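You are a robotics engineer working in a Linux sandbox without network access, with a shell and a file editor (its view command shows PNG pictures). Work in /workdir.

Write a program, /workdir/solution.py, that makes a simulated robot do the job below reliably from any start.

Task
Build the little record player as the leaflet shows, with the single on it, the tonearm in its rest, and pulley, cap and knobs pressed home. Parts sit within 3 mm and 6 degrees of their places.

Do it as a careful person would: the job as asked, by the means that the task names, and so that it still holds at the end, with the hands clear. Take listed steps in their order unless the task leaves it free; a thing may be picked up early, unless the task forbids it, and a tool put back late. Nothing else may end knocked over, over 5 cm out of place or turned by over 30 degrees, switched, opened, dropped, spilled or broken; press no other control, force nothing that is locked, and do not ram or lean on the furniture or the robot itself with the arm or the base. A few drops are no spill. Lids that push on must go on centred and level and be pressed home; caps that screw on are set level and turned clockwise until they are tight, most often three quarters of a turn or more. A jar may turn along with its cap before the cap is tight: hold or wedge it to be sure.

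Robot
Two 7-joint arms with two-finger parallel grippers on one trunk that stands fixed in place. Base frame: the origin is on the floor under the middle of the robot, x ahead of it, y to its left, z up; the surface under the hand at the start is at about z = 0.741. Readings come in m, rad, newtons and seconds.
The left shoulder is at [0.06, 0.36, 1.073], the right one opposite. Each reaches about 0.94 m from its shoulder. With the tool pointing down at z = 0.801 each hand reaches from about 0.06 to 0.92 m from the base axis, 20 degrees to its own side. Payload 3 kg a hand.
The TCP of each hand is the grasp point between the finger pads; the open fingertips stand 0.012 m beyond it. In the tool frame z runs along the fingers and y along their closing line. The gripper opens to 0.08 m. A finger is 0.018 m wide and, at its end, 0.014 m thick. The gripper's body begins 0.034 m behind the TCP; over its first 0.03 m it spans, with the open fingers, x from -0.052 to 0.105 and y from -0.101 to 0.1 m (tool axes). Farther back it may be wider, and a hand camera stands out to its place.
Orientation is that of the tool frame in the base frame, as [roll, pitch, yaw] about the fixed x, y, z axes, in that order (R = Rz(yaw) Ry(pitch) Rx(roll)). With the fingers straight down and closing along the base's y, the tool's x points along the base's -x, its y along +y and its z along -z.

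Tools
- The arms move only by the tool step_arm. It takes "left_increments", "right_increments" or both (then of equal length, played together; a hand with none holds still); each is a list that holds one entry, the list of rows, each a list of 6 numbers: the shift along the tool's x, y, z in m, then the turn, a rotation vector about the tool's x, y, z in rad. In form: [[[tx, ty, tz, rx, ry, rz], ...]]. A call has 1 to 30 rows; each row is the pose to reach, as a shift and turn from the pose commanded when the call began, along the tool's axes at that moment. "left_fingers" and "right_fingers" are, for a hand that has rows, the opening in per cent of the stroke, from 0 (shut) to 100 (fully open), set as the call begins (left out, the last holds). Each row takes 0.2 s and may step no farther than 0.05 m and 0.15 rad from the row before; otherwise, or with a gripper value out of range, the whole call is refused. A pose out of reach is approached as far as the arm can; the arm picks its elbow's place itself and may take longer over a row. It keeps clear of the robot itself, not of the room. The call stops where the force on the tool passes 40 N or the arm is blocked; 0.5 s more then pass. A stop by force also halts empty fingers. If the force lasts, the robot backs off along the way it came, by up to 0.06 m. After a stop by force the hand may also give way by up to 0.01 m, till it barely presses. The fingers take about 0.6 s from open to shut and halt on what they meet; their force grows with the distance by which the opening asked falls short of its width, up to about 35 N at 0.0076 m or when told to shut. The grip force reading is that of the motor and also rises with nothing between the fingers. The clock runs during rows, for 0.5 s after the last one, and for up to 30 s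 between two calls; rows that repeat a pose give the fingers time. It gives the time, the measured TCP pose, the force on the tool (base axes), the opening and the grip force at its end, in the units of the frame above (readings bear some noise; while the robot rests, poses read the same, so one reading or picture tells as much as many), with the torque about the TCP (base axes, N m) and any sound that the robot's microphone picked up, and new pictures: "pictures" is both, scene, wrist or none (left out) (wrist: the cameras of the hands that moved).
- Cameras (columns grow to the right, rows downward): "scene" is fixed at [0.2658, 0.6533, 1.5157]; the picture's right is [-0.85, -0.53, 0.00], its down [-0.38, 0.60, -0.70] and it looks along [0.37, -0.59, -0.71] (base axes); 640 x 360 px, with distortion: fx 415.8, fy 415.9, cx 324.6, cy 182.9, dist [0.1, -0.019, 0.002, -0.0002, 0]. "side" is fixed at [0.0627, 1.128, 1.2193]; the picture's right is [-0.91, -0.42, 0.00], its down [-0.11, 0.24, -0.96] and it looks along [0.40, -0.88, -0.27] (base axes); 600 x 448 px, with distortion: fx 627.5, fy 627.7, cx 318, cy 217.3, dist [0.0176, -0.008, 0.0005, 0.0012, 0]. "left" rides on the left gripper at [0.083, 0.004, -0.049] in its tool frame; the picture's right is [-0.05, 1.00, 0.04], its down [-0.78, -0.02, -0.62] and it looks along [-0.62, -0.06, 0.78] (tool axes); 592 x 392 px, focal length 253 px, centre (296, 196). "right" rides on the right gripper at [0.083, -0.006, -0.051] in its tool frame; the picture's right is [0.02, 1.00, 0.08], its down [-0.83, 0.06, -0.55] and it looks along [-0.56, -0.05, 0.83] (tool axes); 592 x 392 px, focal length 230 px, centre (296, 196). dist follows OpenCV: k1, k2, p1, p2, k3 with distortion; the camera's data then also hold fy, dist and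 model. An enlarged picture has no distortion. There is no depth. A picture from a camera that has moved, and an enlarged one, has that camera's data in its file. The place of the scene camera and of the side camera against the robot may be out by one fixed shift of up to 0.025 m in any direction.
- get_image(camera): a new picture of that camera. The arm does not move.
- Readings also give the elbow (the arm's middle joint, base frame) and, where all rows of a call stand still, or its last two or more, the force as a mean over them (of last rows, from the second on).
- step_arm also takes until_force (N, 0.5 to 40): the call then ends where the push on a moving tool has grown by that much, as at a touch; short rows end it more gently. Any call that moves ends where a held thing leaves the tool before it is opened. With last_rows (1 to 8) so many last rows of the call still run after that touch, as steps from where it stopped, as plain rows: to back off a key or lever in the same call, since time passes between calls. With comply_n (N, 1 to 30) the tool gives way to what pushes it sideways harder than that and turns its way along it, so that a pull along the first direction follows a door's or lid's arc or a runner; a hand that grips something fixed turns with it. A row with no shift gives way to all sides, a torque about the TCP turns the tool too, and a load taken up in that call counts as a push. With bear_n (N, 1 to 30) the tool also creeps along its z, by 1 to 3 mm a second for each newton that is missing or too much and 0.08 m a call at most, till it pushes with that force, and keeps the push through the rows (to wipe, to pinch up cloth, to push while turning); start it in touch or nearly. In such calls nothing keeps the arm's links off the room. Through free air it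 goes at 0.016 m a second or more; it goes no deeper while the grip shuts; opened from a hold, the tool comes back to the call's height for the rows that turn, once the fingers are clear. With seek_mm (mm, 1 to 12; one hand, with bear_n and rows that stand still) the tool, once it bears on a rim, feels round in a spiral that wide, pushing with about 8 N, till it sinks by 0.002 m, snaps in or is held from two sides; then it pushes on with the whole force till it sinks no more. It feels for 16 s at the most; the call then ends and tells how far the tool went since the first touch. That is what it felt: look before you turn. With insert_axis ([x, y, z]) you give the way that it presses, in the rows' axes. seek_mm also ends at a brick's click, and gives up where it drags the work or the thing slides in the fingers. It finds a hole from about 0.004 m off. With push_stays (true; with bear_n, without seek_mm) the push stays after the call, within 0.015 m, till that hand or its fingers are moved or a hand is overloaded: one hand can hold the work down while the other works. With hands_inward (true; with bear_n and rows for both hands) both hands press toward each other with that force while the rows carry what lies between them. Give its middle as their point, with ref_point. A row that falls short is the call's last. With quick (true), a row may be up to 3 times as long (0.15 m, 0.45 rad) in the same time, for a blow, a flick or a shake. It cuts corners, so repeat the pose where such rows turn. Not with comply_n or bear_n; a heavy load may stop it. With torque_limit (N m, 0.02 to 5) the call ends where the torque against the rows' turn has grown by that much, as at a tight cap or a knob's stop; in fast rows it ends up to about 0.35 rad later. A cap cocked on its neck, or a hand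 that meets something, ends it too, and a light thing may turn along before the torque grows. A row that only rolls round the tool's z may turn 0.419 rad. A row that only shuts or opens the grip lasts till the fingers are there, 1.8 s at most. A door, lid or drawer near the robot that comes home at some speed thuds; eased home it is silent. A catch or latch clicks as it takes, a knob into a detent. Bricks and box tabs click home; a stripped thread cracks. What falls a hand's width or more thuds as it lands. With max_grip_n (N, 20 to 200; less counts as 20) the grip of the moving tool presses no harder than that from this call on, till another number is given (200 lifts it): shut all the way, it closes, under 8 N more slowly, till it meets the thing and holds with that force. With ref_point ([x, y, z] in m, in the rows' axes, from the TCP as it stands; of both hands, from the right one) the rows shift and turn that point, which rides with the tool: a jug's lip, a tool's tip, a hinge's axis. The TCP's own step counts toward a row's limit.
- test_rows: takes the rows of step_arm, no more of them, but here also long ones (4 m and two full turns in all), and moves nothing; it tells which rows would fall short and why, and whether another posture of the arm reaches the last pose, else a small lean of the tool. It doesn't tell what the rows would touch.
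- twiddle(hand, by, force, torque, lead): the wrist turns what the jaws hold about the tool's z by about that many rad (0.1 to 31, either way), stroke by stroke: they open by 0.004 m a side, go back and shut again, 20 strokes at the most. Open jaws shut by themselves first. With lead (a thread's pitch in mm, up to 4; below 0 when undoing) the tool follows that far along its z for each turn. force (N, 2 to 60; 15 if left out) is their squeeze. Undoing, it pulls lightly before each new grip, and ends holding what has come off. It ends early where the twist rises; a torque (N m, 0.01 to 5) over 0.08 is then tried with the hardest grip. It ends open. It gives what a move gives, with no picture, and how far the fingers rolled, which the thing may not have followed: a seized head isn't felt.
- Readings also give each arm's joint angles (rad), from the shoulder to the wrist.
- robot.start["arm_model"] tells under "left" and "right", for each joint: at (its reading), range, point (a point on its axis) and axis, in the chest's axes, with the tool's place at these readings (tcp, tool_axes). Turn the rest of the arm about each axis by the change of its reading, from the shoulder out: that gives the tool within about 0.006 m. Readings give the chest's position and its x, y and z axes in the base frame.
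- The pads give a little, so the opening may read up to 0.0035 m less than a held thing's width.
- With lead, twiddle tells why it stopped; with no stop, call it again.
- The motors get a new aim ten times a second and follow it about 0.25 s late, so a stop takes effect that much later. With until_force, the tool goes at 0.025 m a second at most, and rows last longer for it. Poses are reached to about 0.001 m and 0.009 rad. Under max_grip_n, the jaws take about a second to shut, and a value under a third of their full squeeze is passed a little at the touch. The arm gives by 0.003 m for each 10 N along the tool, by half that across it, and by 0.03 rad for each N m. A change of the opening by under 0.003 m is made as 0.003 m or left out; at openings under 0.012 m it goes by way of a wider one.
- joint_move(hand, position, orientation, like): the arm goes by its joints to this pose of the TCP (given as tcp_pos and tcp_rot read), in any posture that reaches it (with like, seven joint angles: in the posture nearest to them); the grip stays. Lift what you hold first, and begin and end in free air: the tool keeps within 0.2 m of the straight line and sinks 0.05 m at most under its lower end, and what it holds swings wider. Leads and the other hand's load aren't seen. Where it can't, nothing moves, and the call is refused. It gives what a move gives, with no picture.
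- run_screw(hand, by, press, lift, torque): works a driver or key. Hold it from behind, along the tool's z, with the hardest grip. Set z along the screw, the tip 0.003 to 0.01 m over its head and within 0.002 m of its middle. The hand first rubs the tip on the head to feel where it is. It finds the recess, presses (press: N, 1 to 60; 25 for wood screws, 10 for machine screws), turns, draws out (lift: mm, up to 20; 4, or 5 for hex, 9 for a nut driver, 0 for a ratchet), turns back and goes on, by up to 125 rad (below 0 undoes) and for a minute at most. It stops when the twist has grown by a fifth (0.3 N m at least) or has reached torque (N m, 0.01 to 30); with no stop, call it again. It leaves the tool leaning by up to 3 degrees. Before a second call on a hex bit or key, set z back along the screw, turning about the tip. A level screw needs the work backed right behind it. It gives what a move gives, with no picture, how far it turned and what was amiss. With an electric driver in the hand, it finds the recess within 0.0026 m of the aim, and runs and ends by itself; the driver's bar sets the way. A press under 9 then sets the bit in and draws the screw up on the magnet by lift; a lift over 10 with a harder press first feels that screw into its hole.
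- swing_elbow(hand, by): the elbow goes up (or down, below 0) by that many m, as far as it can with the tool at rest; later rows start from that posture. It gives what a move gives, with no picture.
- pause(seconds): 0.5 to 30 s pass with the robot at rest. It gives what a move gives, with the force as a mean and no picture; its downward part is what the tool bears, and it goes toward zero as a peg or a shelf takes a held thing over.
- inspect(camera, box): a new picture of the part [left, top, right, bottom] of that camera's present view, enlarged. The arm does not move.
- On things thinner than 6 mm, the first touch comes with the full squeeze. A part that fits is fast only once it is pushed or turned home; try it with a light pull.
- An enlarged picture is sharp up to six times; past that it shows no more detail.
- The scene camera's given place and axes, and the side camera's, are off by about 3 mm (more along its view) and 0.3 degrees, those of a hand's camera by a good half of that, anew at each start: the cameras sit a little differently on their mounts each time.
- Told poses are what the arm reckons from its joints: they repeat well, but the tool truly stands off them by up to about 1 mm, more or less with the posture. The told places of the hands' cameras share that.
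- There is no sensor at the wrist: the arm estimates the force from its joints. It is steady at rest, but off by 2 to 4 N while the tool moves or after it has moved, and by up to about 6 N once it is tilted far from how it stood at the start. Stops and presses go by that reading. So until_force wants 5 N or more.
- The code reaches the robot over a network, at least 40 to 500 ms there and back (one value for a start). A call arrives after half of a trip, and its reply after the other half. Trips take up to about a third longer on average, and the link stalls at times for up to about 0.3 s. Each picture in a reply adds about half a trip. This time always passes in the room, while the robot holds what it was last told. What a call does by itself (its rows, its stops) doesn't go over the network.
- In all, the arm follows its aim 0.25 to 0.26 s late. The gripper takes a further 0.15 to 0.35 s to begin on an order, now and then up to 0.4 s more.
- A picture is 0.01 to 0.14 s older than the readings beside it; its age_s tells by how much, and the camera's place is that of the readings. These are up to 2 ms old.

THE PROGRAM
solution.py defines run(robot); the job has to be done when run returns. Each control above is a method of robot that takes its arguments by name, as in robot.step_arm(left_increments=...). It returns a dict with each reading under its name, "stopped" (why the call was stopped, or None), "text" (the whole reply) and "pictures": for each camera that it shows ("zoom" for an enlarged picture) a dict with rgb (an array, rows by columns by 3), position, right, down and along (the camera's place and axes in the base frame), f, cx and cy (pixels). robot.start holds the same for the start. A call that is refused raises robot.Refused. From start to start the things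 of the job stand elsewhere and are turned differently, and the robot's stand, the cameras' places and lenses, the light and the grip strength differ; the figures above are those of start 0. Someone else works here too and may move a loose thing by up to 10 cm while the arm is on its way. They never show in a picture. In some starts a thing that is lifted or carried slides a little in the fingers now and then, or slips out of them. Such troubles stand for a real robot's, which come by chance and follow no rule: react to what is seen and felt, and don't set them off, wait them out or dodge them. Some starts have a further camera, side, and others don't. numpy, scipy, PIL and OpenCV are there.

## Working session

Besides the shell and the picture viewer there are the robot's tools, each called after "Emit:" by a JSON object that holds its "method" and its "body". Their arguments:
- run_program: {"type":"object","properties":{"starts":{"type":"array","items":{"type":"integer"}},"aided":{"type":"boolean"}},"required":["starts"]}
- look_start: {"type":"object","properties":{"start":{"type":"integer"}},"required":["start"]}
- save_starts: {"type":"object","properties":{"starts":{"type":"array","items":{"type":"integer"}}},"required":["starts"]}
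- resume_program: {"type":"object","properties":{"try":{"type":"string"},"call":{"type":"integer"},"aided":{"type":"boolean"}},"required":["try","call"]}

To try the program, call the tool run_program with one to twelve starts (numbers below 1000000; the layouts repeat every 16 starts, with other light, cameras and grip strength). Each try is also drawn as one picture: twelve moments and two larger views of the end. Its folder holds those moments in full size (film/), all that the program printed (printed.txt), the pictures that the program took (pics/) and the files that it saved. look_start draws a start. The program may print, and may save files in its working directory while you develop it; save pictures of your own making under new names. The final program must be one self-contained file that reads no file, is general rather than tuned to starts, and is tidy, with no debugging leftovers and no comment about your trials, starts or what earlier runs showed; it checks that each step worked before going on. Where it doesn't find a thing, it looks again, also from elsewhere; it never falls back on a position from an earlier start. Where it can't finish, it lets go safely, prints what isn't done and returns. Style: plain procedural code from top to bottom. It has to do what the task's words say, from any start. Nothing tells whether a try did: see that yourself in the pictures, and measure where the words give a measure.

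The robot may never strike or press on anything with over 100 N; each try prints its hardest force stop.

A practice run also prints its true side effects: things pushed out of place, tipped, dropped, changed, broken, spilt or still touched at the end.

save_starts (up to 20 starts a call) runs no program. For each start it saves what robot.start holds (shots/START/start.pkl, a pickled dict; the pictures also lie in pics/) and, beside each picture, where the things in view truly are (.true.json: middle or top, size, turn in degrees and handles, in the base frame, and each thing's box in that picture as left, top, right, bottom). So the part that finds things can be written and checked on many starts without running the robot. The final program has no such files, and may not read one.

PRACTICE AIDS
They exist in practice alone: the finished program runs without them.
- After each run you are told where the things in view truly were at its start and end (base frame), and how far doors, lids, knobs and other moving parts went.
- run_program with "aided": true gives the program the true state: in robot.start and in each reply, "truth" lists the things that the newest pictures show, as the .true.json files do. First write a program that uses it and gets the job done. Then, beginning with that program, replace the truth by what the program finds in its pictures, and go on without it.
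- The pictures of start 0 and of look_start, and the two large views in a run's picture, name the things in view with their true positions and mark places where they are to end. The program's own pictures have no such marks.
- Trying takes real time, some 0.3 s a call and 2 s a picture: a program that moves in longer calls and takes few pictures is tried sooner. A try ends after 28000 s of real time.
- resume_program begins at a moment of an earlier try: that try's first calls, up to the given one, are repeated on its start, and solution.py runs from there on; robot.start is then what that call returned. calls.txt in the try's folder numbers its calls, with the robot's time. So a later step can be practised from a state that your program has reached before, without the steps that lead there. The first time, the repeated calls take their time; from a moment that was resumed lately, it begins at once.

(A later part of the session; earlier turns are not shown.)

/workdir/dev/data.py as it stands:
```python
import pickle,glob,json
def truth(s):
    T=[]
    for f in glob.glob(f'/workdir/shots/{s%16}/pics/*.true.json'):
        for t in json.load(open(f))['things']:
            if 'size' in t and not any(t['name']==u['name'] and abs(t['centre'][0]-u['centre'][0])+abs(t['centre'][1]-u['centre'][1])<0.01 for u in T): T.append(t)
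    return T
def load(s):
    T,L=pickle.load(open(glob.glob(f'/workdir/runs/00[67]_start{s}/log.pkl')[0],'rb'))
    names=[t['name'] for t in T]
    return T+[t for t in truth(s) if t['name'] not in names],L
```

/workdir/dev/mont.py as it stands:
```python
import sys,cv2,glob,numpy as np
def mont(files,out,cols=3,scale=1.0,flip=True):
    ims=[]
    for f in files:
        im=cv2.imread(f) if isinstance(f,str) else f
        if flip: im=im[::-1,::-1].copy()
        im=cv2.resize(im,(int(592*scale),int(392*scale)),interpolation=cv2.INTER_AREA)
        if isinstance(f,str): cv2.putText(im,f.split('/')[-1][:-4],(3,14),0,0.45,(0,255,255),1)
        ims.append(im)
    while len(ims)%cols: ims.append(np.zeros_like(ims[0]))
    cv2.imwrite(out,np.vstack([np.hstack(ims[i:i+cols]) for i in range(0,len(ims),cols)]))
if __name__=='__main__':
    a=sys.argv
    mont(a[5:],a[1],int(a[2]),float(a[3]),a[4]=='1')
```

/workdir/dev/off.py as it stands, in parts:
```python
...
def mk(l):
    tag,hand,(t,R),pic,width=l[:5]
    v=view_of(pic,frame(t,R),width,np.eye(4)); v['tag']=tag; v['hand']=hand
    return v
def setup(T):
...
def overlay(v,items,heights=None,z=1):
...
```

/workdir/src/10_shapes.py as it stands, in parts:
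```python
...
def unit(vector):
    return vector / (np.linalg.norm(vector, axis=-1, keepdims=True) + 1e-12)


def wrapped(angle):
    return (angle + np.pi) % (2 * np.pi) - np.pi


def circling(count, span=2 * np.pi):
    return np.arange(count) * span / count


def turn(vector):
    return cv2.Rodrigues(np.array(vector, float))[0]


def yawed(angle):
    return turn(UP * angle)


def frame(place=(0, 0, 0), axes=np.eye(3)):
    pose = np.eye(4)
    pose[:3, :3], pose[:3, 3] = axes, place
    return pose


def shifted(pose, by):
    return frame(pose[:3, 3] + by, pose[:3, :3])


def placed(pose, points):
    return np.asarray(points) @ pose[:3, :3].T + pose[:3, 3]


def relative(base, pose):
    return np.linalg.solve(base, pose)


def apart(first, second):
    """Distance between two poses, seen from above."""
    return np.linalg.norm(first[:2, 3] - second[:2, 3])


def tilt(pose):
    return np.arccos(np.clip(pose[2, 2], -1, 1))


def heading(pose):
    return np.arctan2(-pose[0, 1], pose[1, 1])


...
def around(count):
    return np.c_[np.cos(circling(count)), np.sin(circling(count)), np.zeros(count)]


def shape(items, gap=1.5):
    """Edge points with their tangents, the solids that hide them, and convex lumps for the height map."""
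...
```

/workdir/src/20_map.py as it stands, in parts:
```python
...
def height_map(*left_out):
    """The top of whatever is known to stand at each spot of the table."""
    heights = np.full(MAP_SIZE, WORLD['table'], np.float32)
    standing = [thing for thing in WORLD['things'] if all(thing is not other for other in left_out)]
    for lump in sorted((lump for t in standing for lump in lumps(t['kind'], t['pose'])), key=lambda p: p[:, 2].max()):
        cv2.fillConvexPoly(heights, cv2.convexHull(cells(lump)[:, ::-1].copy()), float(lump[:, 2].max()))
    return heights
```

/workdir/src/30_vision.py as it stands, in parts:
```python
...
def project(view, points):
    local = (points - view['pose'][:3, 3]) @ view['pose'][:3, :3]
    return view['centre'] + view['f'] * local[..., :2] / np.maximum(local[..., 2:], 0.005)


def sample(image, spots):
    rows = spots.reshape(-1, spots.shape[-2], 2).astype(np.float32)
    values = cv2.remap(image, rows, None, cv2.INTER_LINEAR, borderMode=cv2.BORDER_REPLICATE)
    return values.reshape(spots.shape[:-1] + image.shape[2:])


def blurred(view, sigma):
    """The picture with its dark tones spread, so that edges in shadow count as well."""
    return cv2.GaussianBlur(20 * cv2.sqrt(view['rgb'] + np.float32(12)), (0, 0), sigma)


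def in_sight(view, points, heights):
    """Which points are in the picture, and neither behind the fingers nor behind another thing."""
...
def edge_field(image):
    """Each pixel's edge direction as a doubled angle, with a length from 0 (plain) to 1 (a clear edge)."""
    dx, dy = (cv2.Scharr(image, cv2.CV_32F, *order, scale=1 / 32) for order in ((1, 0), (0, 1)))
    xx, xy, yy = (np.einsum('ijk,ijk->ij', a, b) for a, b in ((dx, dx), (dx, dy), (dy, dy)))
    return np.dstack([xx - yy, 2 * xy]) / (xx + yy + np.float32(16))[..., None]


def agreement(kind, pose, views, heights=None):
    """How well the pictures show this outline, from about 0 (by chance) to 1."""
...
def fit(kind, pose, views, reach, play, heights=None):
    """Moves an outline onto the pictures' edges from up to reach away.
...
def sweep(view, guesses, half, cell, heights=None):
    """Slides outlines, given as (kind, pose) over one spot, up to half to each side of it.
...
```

View /workdir/view/m.png

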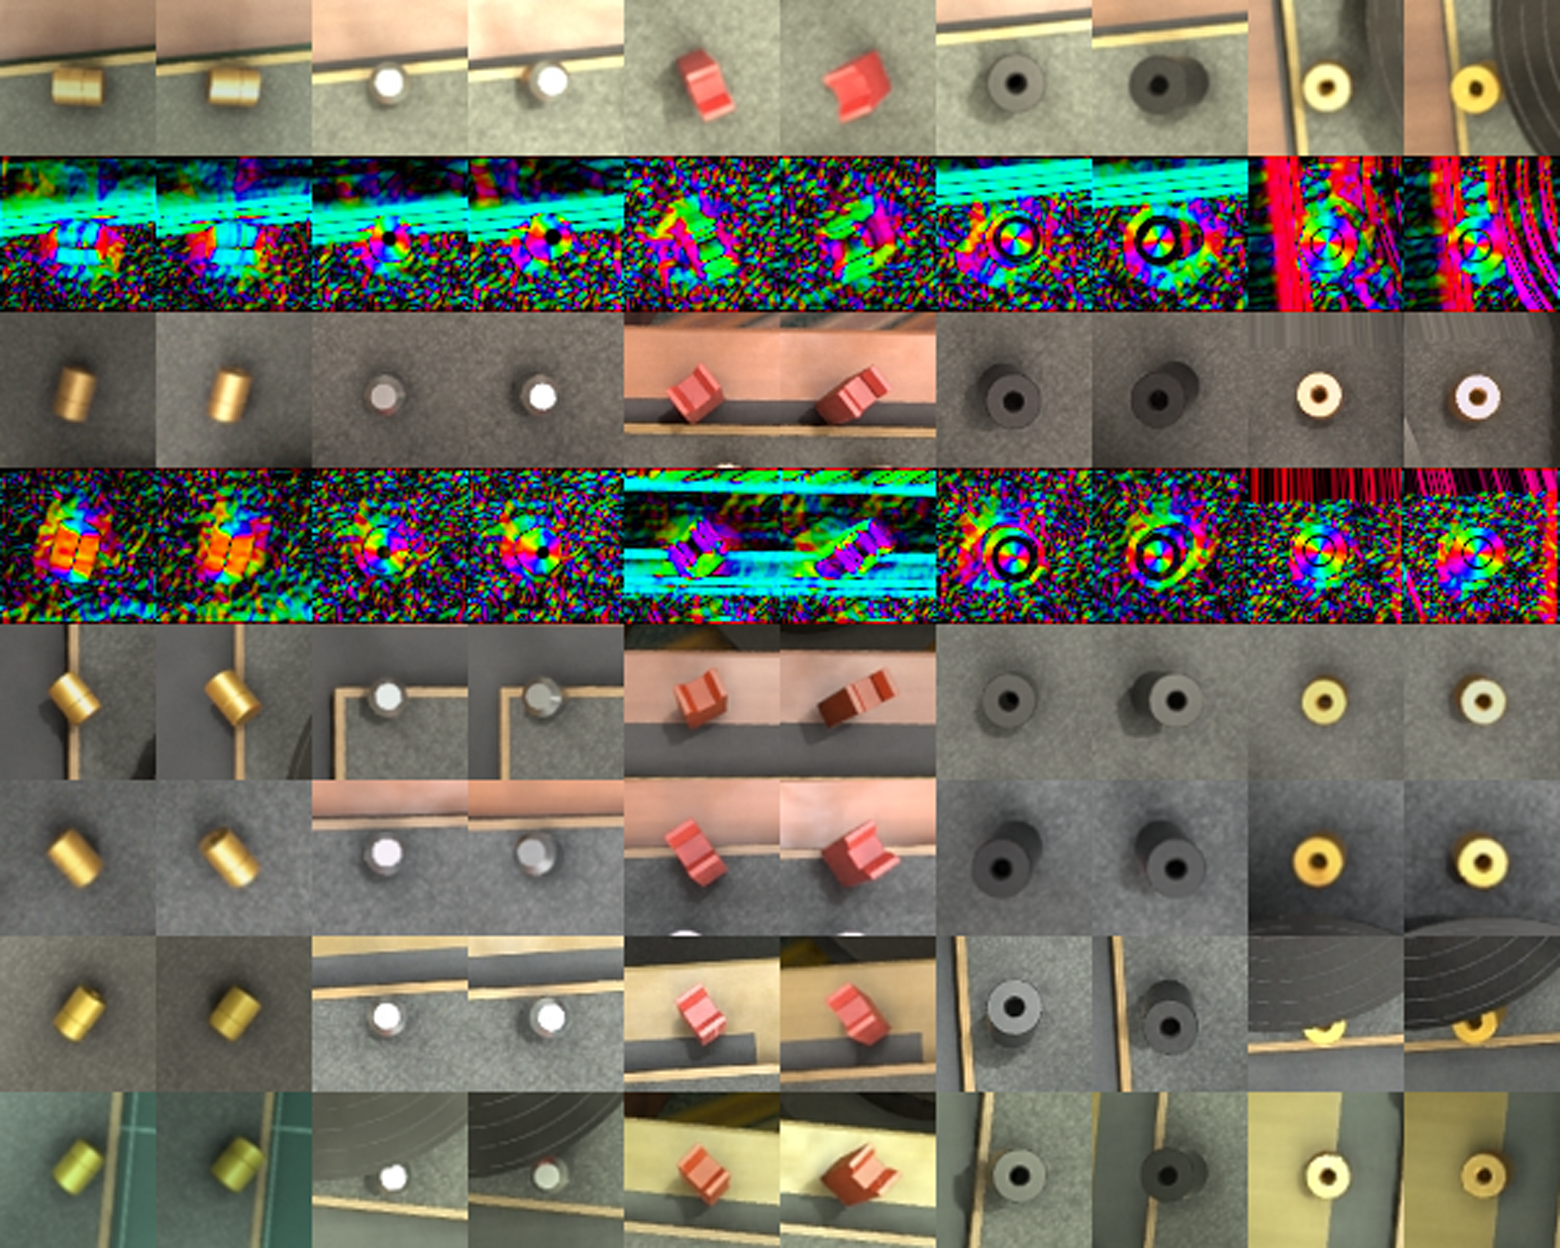

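```bash
cd /workdir; cat > dev/t_blob.py <<'E'
from off import *
from scipy.ndimage import maximum_filter
MIX=np.float32([[.58,.58,.58],[2,-2,0],[1.1,1.1,-2.2]])
def blobs(v,grid,cell):
    im=sample(blurred(v,1.0),project(v,grid))@MIX.T
    best=0
    for r in (0.0065,0.010,0.015,0.022):
        b=cv2.GaussianBlur(im,(0,0),0.22*r/cell); m=None
        way=unit(b-cv2.GaussianBlur(im,(0,0),0.8*r/cell))
        for d in np.rint(around(12)[:,:2]*r/cell).astype(int):
            e=np.einsum('ijk,ijk->ij',b-np.roll(b,d,(0,1)),way); m=e if m is None else np.minimum(m,e)
        best=np.maximum(best,m)
    return best
cell=0.0015
for s in map(int,sys.argv[1:]):
    T,L=load(s); TT=setup(T); true={t['kind']:t for t in TT}
    V=[mk(l) for l in L if l[0]=='survey']; t0=time.time()
    WORLD['things']=[true[k] for k in('board','plinth','platter','single')]; H=height_map()
    grid=np.dstack(np.meshgrid(np.arange(0.2,0.95,cell),np.arange(-0.75,0.75,cell),[WORLD['table']+0.022],indexing='ij'))
    tot=np.zeros(grid.shape[:2]); cnt=tot.copy()
    for v in V:
        ok=in_sight(v,grid[::8,::8],None)&(unit(v['pose'][:3,3]-grid[::8,::8])[...,2]>0.75); i,j=np.nonzero(ok)
        w=np.s_[max(i.min()*8-8,0):i.max()*8+8,max(j.min()*8-8,0):j.max()*8+8]; g=grid[w]
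        seen=in_sight(v,g,H)&(unit(v['pose'][:3,3]-g)[...,2]>0.75)
        b=cv2.dilate(blobs(v,g,cell)*seen,np.ones((7,7),np.uint8)); seen=cv2.erode(seen.astype(np.uint8),np.ones((5,5),np.uint8))
        tot[w]+=np.log1p(b/10)*seen; cnt[w]+=seen
    sc=cv2.GaussianBlur(tot/(cnt+0.3),(0,0),2)
    pk=np.argwhere((sc==maximum_filter(sc,21))&(sc>0.5)); S=sorted([(sc[i,j],frame(grid[i,j]),cnt[i,j]) for i,j in pk],key=lambda f:-f[0]); o=[]; seen=set()
    for r,(a,p,n) in enumerate(S):
        m=[i for i,t in enumerate(TT) if t['kind'] not in('board','plinth','platter','single','tonearm') and apart(t['pose'],p)<0.014 and i not in seen]
        if m: seen.add(m[0]); o.append('%d:%s%.1f/%d'%(r,TT[m[0]]['kind'][:4],a,n))
        elif r<16: o.append('(%s%.1f)'%('A' if apart(p,true['tonearm']['pose'])<0.17 and abs(relative(true['tonearm']['pose'],p)[0,3])<0.03 else '',a))
    print(s,' '.join(o),'MISS',[t['kind'] for i,t in enumerate(TT) if i not in seen and t['kind'] not in('board','plinth','platter','single','tonearm')],len(S),round(time.time()-t0),flush=True)
    cv2.imwrite(f'/tmp/b{s}.png',np.clip(sc[::-1,::-1]*100,0,255))
E
cat > dev/par.sh <<'E'
#!/bin/bash
export OMP_NUM_THREADS=1 OPENBLAS_NUM_THREADS=1
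(python $1 97 98 99 100 101 102 103 > /tmp/a.txt 2>&1 &  python $1 104 105 106 107 108 109 110 111 > /tmp/b.txt 2>&1; wait); cat /tmp/a.txt /tmp/b.txt
E
chmod +x dev/par.sh; dev/par.sh dev/t_blob.py
```

```text
97 (2.8) 1:idle2.7/3 2:adap2.7/3 3:ring2.5/3 4:rest2.5/3 5:weig2.4/2 6:pill2.4/2 (A2.2) (A2.0) 9:knob2.0/3 10:cap2.0/3 11:pull1.8/2 (A1.8) 13:knob1.8/3 (1.6) (1.6) MISS [] 142 1
[ WARN:0@1.081] global loadsave.cpp:1063 imwrite_ Unsupported depth image for selected encoder is fallbacked to CV_8U.
98 0:idle2.9/3 (2.8) 2:adap2.7/3 3:pill2.6/4 4:weig2.5/4 5:pull2.5/6 6:knob2.5/3 7:knob2.4/4 (A2.3) (A2.3) 10:rest2.1/4 11:ring2.0/3 (A1.9) 13:cap1.7/2 (1.7) (1.6) MISS [] 160 1
99 0:adap2.8/4 1:idle2.8/3 (2.8) 3:weig2.8/3 4:ring2.6/2 5:pull2.5/4 6:pill2.4/4 7:rest2.4/4 (A2.3) 9:knob2.3/4 10:cap2.2/4 (A2.1) 12:knob2.1/3 (A1.9) (1.5) (1.5) MISS [] 179 1
100 (2.9) 1:idle2.8/4 2:ring2.8/4 3:adap2.8/3 4:weig2.7/5 5:knob2.7/4 6:knob2.5/2 7:pull2.5/3 (A2.4) (A2.3) 10:cap2.3/3 11:pill2.3/4 12:rest2.0/3 (A1.7) (A1.7) (1.6) MISS [] 133 1
101 0:adap2.8/4 1:ring2.8/7 2:idle2.8/2 (2.7) 4:pill2.6/3 5:knob2.5/3 6:weig2.4/3 7:pull2.4/2 8:cap2.4/3 (A2.3) 10:knob2.2/4 (A2.2) (A1.9) (1.8) (A1.8) (1.7) MISS ['rest'] 142 1
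102 0:idle2.8/3 1:adap2.8/4 (2.8) 3:weig2.7/3 4:ring2.7/8 5:pull2.5/4 6:knob2.4/3 7:pill2.3/5 (A2.1) (A2.1) 10:knob2.1/1 11:rest2.0/4 12:cap1.8/2 (A1.8) (1.5) (1.4) MISS [] 154 1
103 0:idle3.0/5 (3.0) 2:adap2.9/3 3:weig2.7/4 4:ring2.7/3 5:pull2.6/3 6:knob2.5/7 7:knob2.4/3 8:rest2.4/4 (A2.4) 10:cap2.3/6 11:pill2.2/3 (A2.1) (A2.0) (1.6) (1.6) MISS [] 159 1
104 0:idle3.0/5 1:adap2.8/5 (2.8) 3:knob2.6/3 4:weig2.6/5 5:ring2.6/4 6:knob2.6/4 7:pull2.5/4 8:pill2.4/4 (A2.3) 10:rest2.2/4 (A2.1) 12:cap2.0/2 (A1.8) (1.7) (1.5) MISS [] 150 1
[ WARN:0@1.287] global loadsave.cpp:1063 imwrite_ Unsupported depth image for selected encoder is fallbacked to CV_8U.
105 0:adap2.9/4 1:idle2.8/3 (2.7) 3:pull2.5/4 4:weig2.3/2 5:rest2.3/3 6:ring2.3/4 7:knob2.2/4 (A2.2) (A2.2) 10:knob2.1/6 11:pill2.1/4 (1.9) 13:cap1.9/2 (A1.8) (1.8) MISS [] 196 1
106 0:adap2.7/5 (2.7) 2:ring2.5/3 3:knob2.4/7 4:pull2.4/2 (A2.3) 6:knob2.3/6 7:pill2.2/3 (A2.2) 9:rest2.2/4 10:weig2.2/2 11:cap2.1/4 12:idle2.0/2 (A1.7) (1.6) (1.5) MISS [] 145 1
107 0:adap3.0/3 1:idle2.9/4 (2.9) 3:ring2.8/4 4:weig2.7/4 5:pull2.5/3 6:knob2.5/4 (A2.4) 8:knob2.4/3 9:rest2.4/3 10:pill2.3/4 (A2.3) 12:cap2.1/3 (A2.0) (A1.8) (1.8) MISS [] 128 1
108 0:adap2.8/4 1:weig2.8/6 2:idle2.8/4 (2.8) 4:ring2.6/2 5:rest2.4/4 6:pill2.2/2 7:pull2.2/3 8:knob2.1/4 (A1.9) 10:knob1.9/3 (A1.9) 12:cap1.8/3 (A1.7) (1.7) (1.6) MISS [] 141 1
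109 0:idle3.0/8 1:adap2.9/4 2:ring2.8/4 3:weig2.8/4 (2.7) 5:knob2.6/5 6:pull2.6/4 (2.5) 8:knob2.3/3 9:cap2.2/3 (A2.2) 11:pill2.1/8 (A2.0) (A1.9) (1.8) (1.7) 17:rest1.7/5 MISS [] 142 1
110 (2.9) 1:adap2.8/4 2:ring2.7/4 3:idle2.7/4 4:pull2.6/4 (A2.4) 6:pill2.3/4 (A2.3) 8:knob2.2/2 9:knob2.2/2 (A2.2) 11:rest2.2/4 12:cap2.2/3 13:weig2.1/3 (A1.8) (1.7) MISS [] 159 1
111 0:adap3.0/4 1:idle2.9/3 2:ring2.8/3 (2.8) 4:knob2.7/7 5:weig2.6/3 6:knob2.5/3 (A2.4) 8:pill2.3/2 9:rest2.2/3 (A2.1) (A2.0) 12:pull2.0/3 (A2.0) 14:cap1.9/5 (1.6) MISS [] 143 1
```

```bash
cd /workdir; python - <<'E'
s=open('src/30_vision.py').read()
s=s.replace("""    return np.dstack([xx - yy, 2 * xy]) / (xx + yy + np.float32(16))[..., None]
""","""    grain = np.float32(2 + 4 * np.percentile((xx + yy)[::4, ::4], 40))
    return np.dstack([xx - yy, 2 * xy]) / (0.85 * (xx + yy) + 0.3 * cv2.GaussianBlur(xx + yy, (0, 0), 2.5) + grain)[..., None]
""")
open('src/30_vision.py','w').write(s)
E
cat > dev/t_id.py <<'E'
from off import *
SMALL=('ring','pulley','idler','adaptor','rest','pillar','cap','weight','knob')
EITHER=('ring','pillar','weight')
def attitudes(kind):
    if kind=='rest':
        return [yawed(a)@turn(t) for t,n,sp in(((0,0,0),12,np.pi),((np.pi/2,0,0),24,2*np.pi),((0,np.pi/2,0),24,2*np.pi)) for a in circling(n,sp)]
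    return [yawed(a)@turn([0,t,0]) for t,n in((0,1),(0.35,8),(0.72,16),(np.pi/2,24),(np.pi,1)) for a in circling(n)]
def identify(V,spot):
    G=[(k,frame(spot,R)) for k in SMALL for R in attitudes(k)]; cell=0.0007; half=0.021; n=round(half/cell)
    maps=[sweep(v,G,half,cell) for v in V]; best=np.zeros(len(G)); where=np.zeros((len(G),3))
    for dz in np.arange(-0.016,0.018,0.0015):
        sc=0
        for v,(a,b) in zip(V,maps):
            ray=spot-v['pose'][:3,3]
            sc=sc+np.roll(a/np.maximum(b,0.6),np.rint(dz*ray[:2]/ray[2]/cell).astype(int),(1,2))/len(V)
        f=sc.reshape(len(G),-1); i,j=np.unravel_index(f.argmax(1),sc.shape[1:]); up=f.max(1)>best
        where[up]=np.c_[(i-n)*cell,(j-n)*cell,np.full(len(G),dz)][up]; best=np.maximum(best,f.max(1))
    out=[]
    for k in SMALL:
        idx=sorted([i for i in range(len(G)) if G[i][0]==k],key=lambda i:-best[i])[:2]
        for i in idx:
            p=fit(k,shifted(G[i][1],where[i]),V,0.002,(.004,.004,.004,.2,.2,.2))
            out.append((agreement(k,p,V),k,p,best[i]))
    return sorted(out,key=lambda o:-o[0])
rng=np.random.default_rng(0)
for s in map(int,sys.argv[1:]):
    T,L=load(s); TT=setup(T); o=[]; t0=time.time()
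    for t in TT:
        if t['kind'] not in SMALL: continue
        c=t['pose'][:3,3]; V=[mk(l) for l in L if l[0]==t['t']['name']]
        V=sorted(V,key=lambda v:np.linalg.norm(project(v,c)-[296,196]))[:2]
        if not V: continue
        r=identify(V,np.r_[c[:2]+rng.uniform(-.007,.007,2),WORLD['table']+0.017])
        a=[x for x in r if x[1]==t['kind']]; b=[x for x in r if x[1]!=t['kind']][0]
        e=np.linalg.norm(a[0][2][:3,3]-c)*1000; dt=np.degrees(tilt(a[0][2]))-t['t']['tilt']
        o.append('%s%s %d(%d)/%s%d(%d)%s%s'%('!!' if b[0]>a[0][0] else '',t['kind'][:4],a[0][0]*100,a[0][3]*100,b[1][:2],b[0]*100,max(x[3] for x in r if x[1]!=t['kind'])*100,' e%.0f'%e if e>4 else '',' t%.0f'%dt if abs(dt)>3 else '')+('[%d]'%(a[1][0]*100) if t['kind']=='pulley' else ''))
    print(s,' '.join(o),round(time.time()-t0),flush=True)
E
time dev/par.sh dev/t_id.py
```

```text
97 idle 76(73)/kn52(66) e5 ring 90(76)/kn40(80) e4 t179 adap 84(81)/id49(68) pill 69(61)/kn59(53) t180 rest 78(49)/kn28(43) weig 76(88)/ri47(67) t179 pull 75(48)/we36(47)[60] cap 68(60)/pu36(53) knob 66(77)/pu43(53) knob 62(74)/pu41(52) 26
98 idle 80(75)/kn51(69) ring 75(70)/pi36(60) adap 79(80)/id41(66) pill 74(70)/kn62(66) t180 rest 64(36)/ri26(40) weig 90(86)/ca42(73) t180 pull 67(48)/kn35(52)[54] cap 71(66)/pu35(57) knob 61(78)/pu45(58) knob 69(77)/pu44(57) 26
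99 idle 86(81)/kn54(70) ring 93(82)/kn45(83) t179 adap 60(85)/id37(60) pill 79(55)/ri32(43) rest 56(57)/kn36(45) weig 85(87)/ca43(70) t180 pull 51(52)/we34(55)[45] cap 60(65)/pu35(62) knob 65(77)/pu42(53) knob 68(76)/pu45(54) 26
100 idle 73(62)/kn54(65) ring 93(89)/kn46(81) t180 adap 70(86)/id42(61) pill 60(64)/kn56(66) e5 t180 rest 69(51)/we34(39) e5 weig 66(85)/pu38(72) e5 t180 pull 68(53)/ri31(49)[63] cap 79(74)/pu35(62) knob 65(78)/ca40(55) knob 60(79)/ca43(57) t3 26
101 idle 79(64)/kn56(69) ring 96(91)/kn45(83) t180 adap 59(82)/id34(63) pill 73(72)/kn62(68) rest 63(53)/ri32(45) weig 88(71)/ca43(78) t179 pull 68(55)/re42(45)[59] cap 70(75)/kn49(64) knob 71(70)/pi42(59) knob 71(80)/pu44(55) 26
102 idle 83(80)/kn55(72) ring 92(87)/kn43(79) t179 adap 84(85)/id48(62) pill 76(62)/kn62(61) rest 66(48)/we29(44) weig 84(83)/ca42(68) pull 72(46)/we41(47)[72] cap 74(46)/ri37(47) knob 42(42)/re37(54) knob 67(76)/pu46(57) 26
103 idle 86(82)/kn52(68) ring 83(78)/re44(80) t177 adap 68(83)/id40(66) pill 62(62)/kn54(66) t180 rest 74(57)/kn28(44) weig 68(82)/ca42(71) t180 pull 76(52)/ri39(50)[59] cap 58(59)/pu32(54) knob 64(80)/pu42(56) knob 69(80)/pu41(55) 26
104 idle 75(61)/kn57(70) ring 77(88)/kn42(79) t178 adap 70(86)/id46(63) pill 70(70)/kn60(67) t180 rest 80(49)/id38(49) e4 weig 76(85)/ca44(70) t177 pull 77(45)/re37(48)[64] cap 63(63)/re37(55) knob 70(79)/pu46(58) knob 68(82)/pu45(59) 26
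105 idle 66(65)/kn52(65) e5 ring 59(74)/kn39(67) adap 85(78)/id50(72) e5 pill 68(62)/kn62(56) rest 78(56)/pu29(41) weig 90(80)/ca45(82) pull 75(59)/we61(52) e4[59] cap 82(63)/pu34(61) knob 65(78)/pi42(56) knob 70(76)/pu43(59) 26
106 idle 71(71)/pi57(63) ring 80(85)/kn47(77) t179 adap 86(88)/id51(64) pill 73(72)/kn65(68) e5 rest 75(47)/ri35(46) e5 weig 86(67)/ca49(74) e5 t179 pull 70(46)/we42(53)[52] cap 38(32)/id34(45) e8 knob 79(82)/ca43(58) e4 knob 73(60)/pu43(66) e5 26
107 idle 64(53)/kn50(69) ring 72(86)/kn40(76) t175 adap 85(88)/id43(64) pill 77(64)/kn44(57) t180 rest 84(42)/id26(40) weig 67(86)/ca40(69) pull 72(55)/re36(42)[54] cap 53(58)/pu29(51) knob 62(76)/pu38(56) knob 61(72)/pu44(60) 26
108 idle 83(80)/kn52(68) ring 90(76)/kn44(81) t180 adap 85(85)/id45(72) pill 73(67)/kn69(62) rest 74(42)/kn38(41) e5 weig 87(85)/ca44(71) t180 pull 76(55)/we47(47)[60] cap 54(56)/id40(56) e4 knob 60(75)/pi41(52) e4 knob 64(61)/re39(57) e5 26
109 idle 77(72)/kn53(67) ring 86(86)/kn43(79) adap 77(83)/id44(66) pill 76(62)/kn62(47) rest 43(37)/ca28(39) e31 t90 weig 83(87)/pi36(61) pull 63(50)/ri33(42)[54] cap 61(57)/re40(51) e4 !!knob 30(32)/id32(35) e5 knob 61(71)/pu46(61) 26
110 idle 84(64)/kn56(72) ring 93(79)/kn47(79) t180 adap 86(83)/id50(71) pill 75(69)/kn62(60) rest 83(45)/ri35(40) !!weig 17(39)/ca31(44) e27 t91 pull 64(39)/ca32(45)[36] cap 69(66)/pu34(59) knob 71(56)/id43(63) knob 69(68)/id41(59) 26
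111 idle 79(82)/kn49(71) ring 96(86)/kn40(78) t180 adap 85(88)/id45(62) pill 68(67)/kn59(59) rest 70(38)/kn29(41) weig 85(86)/ca42(66) t180 pull 63(57)/ca37(45)[55] cap 61(59)/pu30(47) knob 68(81)/pu42(61) knob 68(80)/pu40(57) 26
real	3m27.613s
user	6m25.459s
sys	0m1.633s
```

```bash
cd /workdir; cat > dev/t_col.py <<'E'
from off import *
SMALL=('ring','pulley','idler','adaptor','rest','pillar','cap','weight','knob')
R={k:[] for k in SMALL}
for s in range(97,112):
    T,L=load(s); TT=setup(T); true={t['kind']:t for t in TT}
    WORLD['things']=[true[k] for k in('board','plinth','platter','single')]; H=height_map(); grey={}
    for l in L:
        if l[0]=='over':
            v=mk(l); P=placed(true['board']['pose'],np.array([(x,y,0) for x in np.linspace(-.35,.35,60) for y in np.linspace(-.13,.13,20)]))
            grey[l[1]]=np.median(sample(v['rgb'],project(v,P))[in_sight(v,P,H)],0)
    for t in TT:
        if t['kind'] not in SMALL: continue
        c=t['pose'][:3,3]; V=[mk(l) for l in L if l[0]==t['t']['name']]
        V=sorted(V,key=lambda v:np.linalg.norm(project(v,c)-[296,196]))[:2]; o=[]
        for v in V:
            P=placed(t['pose'],np.vstack([SHAPES[t['kind']]['points']*WORLD['scale']*k for k in(.6,.8,.9)]))
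            P=P[in_sight(v,P,H)]
            if len(P)>10: o.append(np.log(np.median(sample(v['rgb'],project(v,P)),0)/grey[v['hand']]))
        if o: o=np.mean(o,0); R[t['kind']].append([o.max(),o[0]-o[1],o[1]-o[2]])
for k in R: print(k,*[np.sort(np.array(R[k])[:,i]).round(2)[[0,1,7,-2,-1]] for i in range(3)])
E
python dev/t_col.py
```

```text
ring [0.26 0.41 0.6  0.77 0.91] [-0.17 -0.11 -0.01  0.13  0.14] [-0.08 -0.08  0.02  0.11  0.16]
pulley [-0.02  0.16  0.32  0.54  0.61] [-0.04  0.12  0.21  0.34  0.35] [0.39 0.51 0.71 0.88 0.89]
idler [-0.67 -0.61 -0.45 -0.22 -0.21] [-0.16 -0.08  0.01  0.12  0.14] [-0.19 -0.1  -0.02  0.06  0.12]
adaptor [0.34 0.42 0.61 0.73 0.8 ] [-0.02 -0.01  0.16  0.36  0.43] [0.55 0.6  0.97 1.39 1.49]
rest [-0.31 -0.15 -0.01  0.22  0.31] [0.72 0.72 0.93 1.08 1.18] [-0.14 -0.02  0.2   0.67  1.04]
pillar [-1.17 -1.14 -0.99 -0.7  -0.42] [-0.1  -0.04  0.11  0.15  0.18] [-0.12 -0.07  0.07  0.21  0.27]
cap [-0.23 -0.21 -0.04  0.22  0.36] [-0.11 -0.02  0.06  0.12  0.14] [-0.13 -0.08  0.01  0.09  0.11]
weight [-0.    0.05  0.42  0.59  0.7 ] [0.05 0.11 0.22 0.38 0.42] [0.14 0.47 0.57 0.97 1.06]
knob [0.11 0.24 0.32 0.8  0.81] [0.01 0.01 0.07 0.26 0.28] [0.14 0.18 0.37 0.76 0.81]
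```

```bash
cd /workdir; cat > dev/t_arm.py <<'E'
from off import *
ims=[]
for s in map(int,sys.argv[1:]):
    T,L=load(s); TT=setup(T); true={t['kind']:t for t in TT}; sc=WORLD['scale']
    V=[mk(l) for l in L if l[0]=='survey']; O=[mk(l) for l in L if l[0]=='over']
    WORLD['things']=[true[k] for k in('plinth','platter','single')]; H=height_map()
    b=fit('board',true['board']['pose'],V,0.008,(.01,.01,.002,0,0,.03),H)
    t0=time.time(); half=0.45; cell=0.0025
    G=[('tonearm',frame(b[:3,3]+UP*18*sc,yawed(a))) for a in circling(160)]
    sco,sh=sum(sweep(v,G,half,cell,H) for v in O); sco=sco/np.maximum(sh,1.2)
    g,i,j=np.unravel_index(sco.argmax(),sco.shape); p=shifted(G[g][1],np.array([i,j,0])*cell-[half,half,0]); m=sco.max(0); m[max(i-30,0):i+30,max(j-60,0):j+60]=0
    p=fit('tonearm',p,V,0.005,(.01,.01,.01,.1,.1,.1),H)
    r=lambda p:(relative(b,p)[:3,3]/sc).round()
    print(s,'%.2f'%agreement('board',b,V,H),'single',r(true['single']['pose']),'arm',r(true['tonearm']['pose']),r(p),'%.2f/%.2f'%(sco.max(),m.max()),'%.2f'%agreement('tonearm',p,V,H),np.degrees([wrapped(heading(p)-heading(b)),tilt(p)]).round(),round(time.time()-t0,1))
    if s in(107,110,111):
        for l in L:
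            if l[0]=='tonearm':
                v=mk(l); ims.append(overlay(v,[('tonearm',p),('board',b)]))
if ims: mont(ims,'view/m.png',3,1)
E
dev/par.sh dev/t_arm.py
```

```text
97 0.80 single [290.  51.  37.] arm [  34. -120.   22.] [  34. -119.   19.] 0.49/0.44 0.59 [-90.   2.] 4.1
98 0.79 single [288.  55.  38.] arm [  33. -120.   23.] [  33. -119.   19.] 0.57/0.38 0.50 [-90.   1.] 3.7
99 0.89 single [289.  57.  38.] arm [  34. -118.   23.] [  35. -120.   23.] 0.47/0.41 0.61 [-90.   3.] 4.1
100 0.83 single [287.  56.  37.] arm [  33. -120.   21.] [  36. -119.   20.] 0.54/0.42 0.69 [-90.   2.] 4.0
101 0.76 single [292.  53.  39.] arm [  37. -120.   23.] [  37. -118.   20.] 0.47/0.42 0.45 [-90.   1.] 3.8
102 0.79 single [292.  53.  36.] arm [  36. -120.   21.] [  37. -119.   18.] 0.54/0.38 0.61 [-90.   5.] 4.0
103 0.78 single [289.  54.  39.] arm [  36. -121.   23.] [  35. -120.   21.] 0.47/0.42 0.60 [-90.   1.] 3.6
104 0.77 single [292.  58.  35.] arm [  36. -118.   20.] [  36. -120.   19.] 0.61/0.40 0.70 [-90.   3.] 4.0
105 0.80 single [289.  55.  37.] arm [  34. -121.   23.] [  33. -119.   19.] 0.54/0.42 0.63 [-90.   1.] 3.8
106 0.74 single [289.  59.  34.] arm [  34. -118.   19.] [  36. -120.   19.] 0.44/0.42 0.40 [-90.   0.] 4.0
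107 0.76 single [287.  54.  34.] arm [ -95. -114.   18.] [ -93. -113.   25.] 0.42/0.40 0.60 [78.  6.] 4.1
108 0.80 single [289.  52.  39.] arm [  35. -120.   23.] [  32. -119.   21.] 0.45/0.39 0.42 [-89.   1.] 3.8
109 0.79 single [288.  54.  36.] arm [  34. -118.   21.] [  34. -120.   21.] 0.50/0.37 0.63 [-90.   1.] 3.9
110 0.84 single [292.  55.  39.] arm [ -93. -117.   22.] [ -92. -116.   18.] 0.48/0.43 0.52 [81.  3.] 3.6
111 0.91 single [285.  57.  35.] arm [-102. -102.   20.] [ -98. -104.   28.] 0.45/0.38 0.72 [74.  7.] 3.6
```

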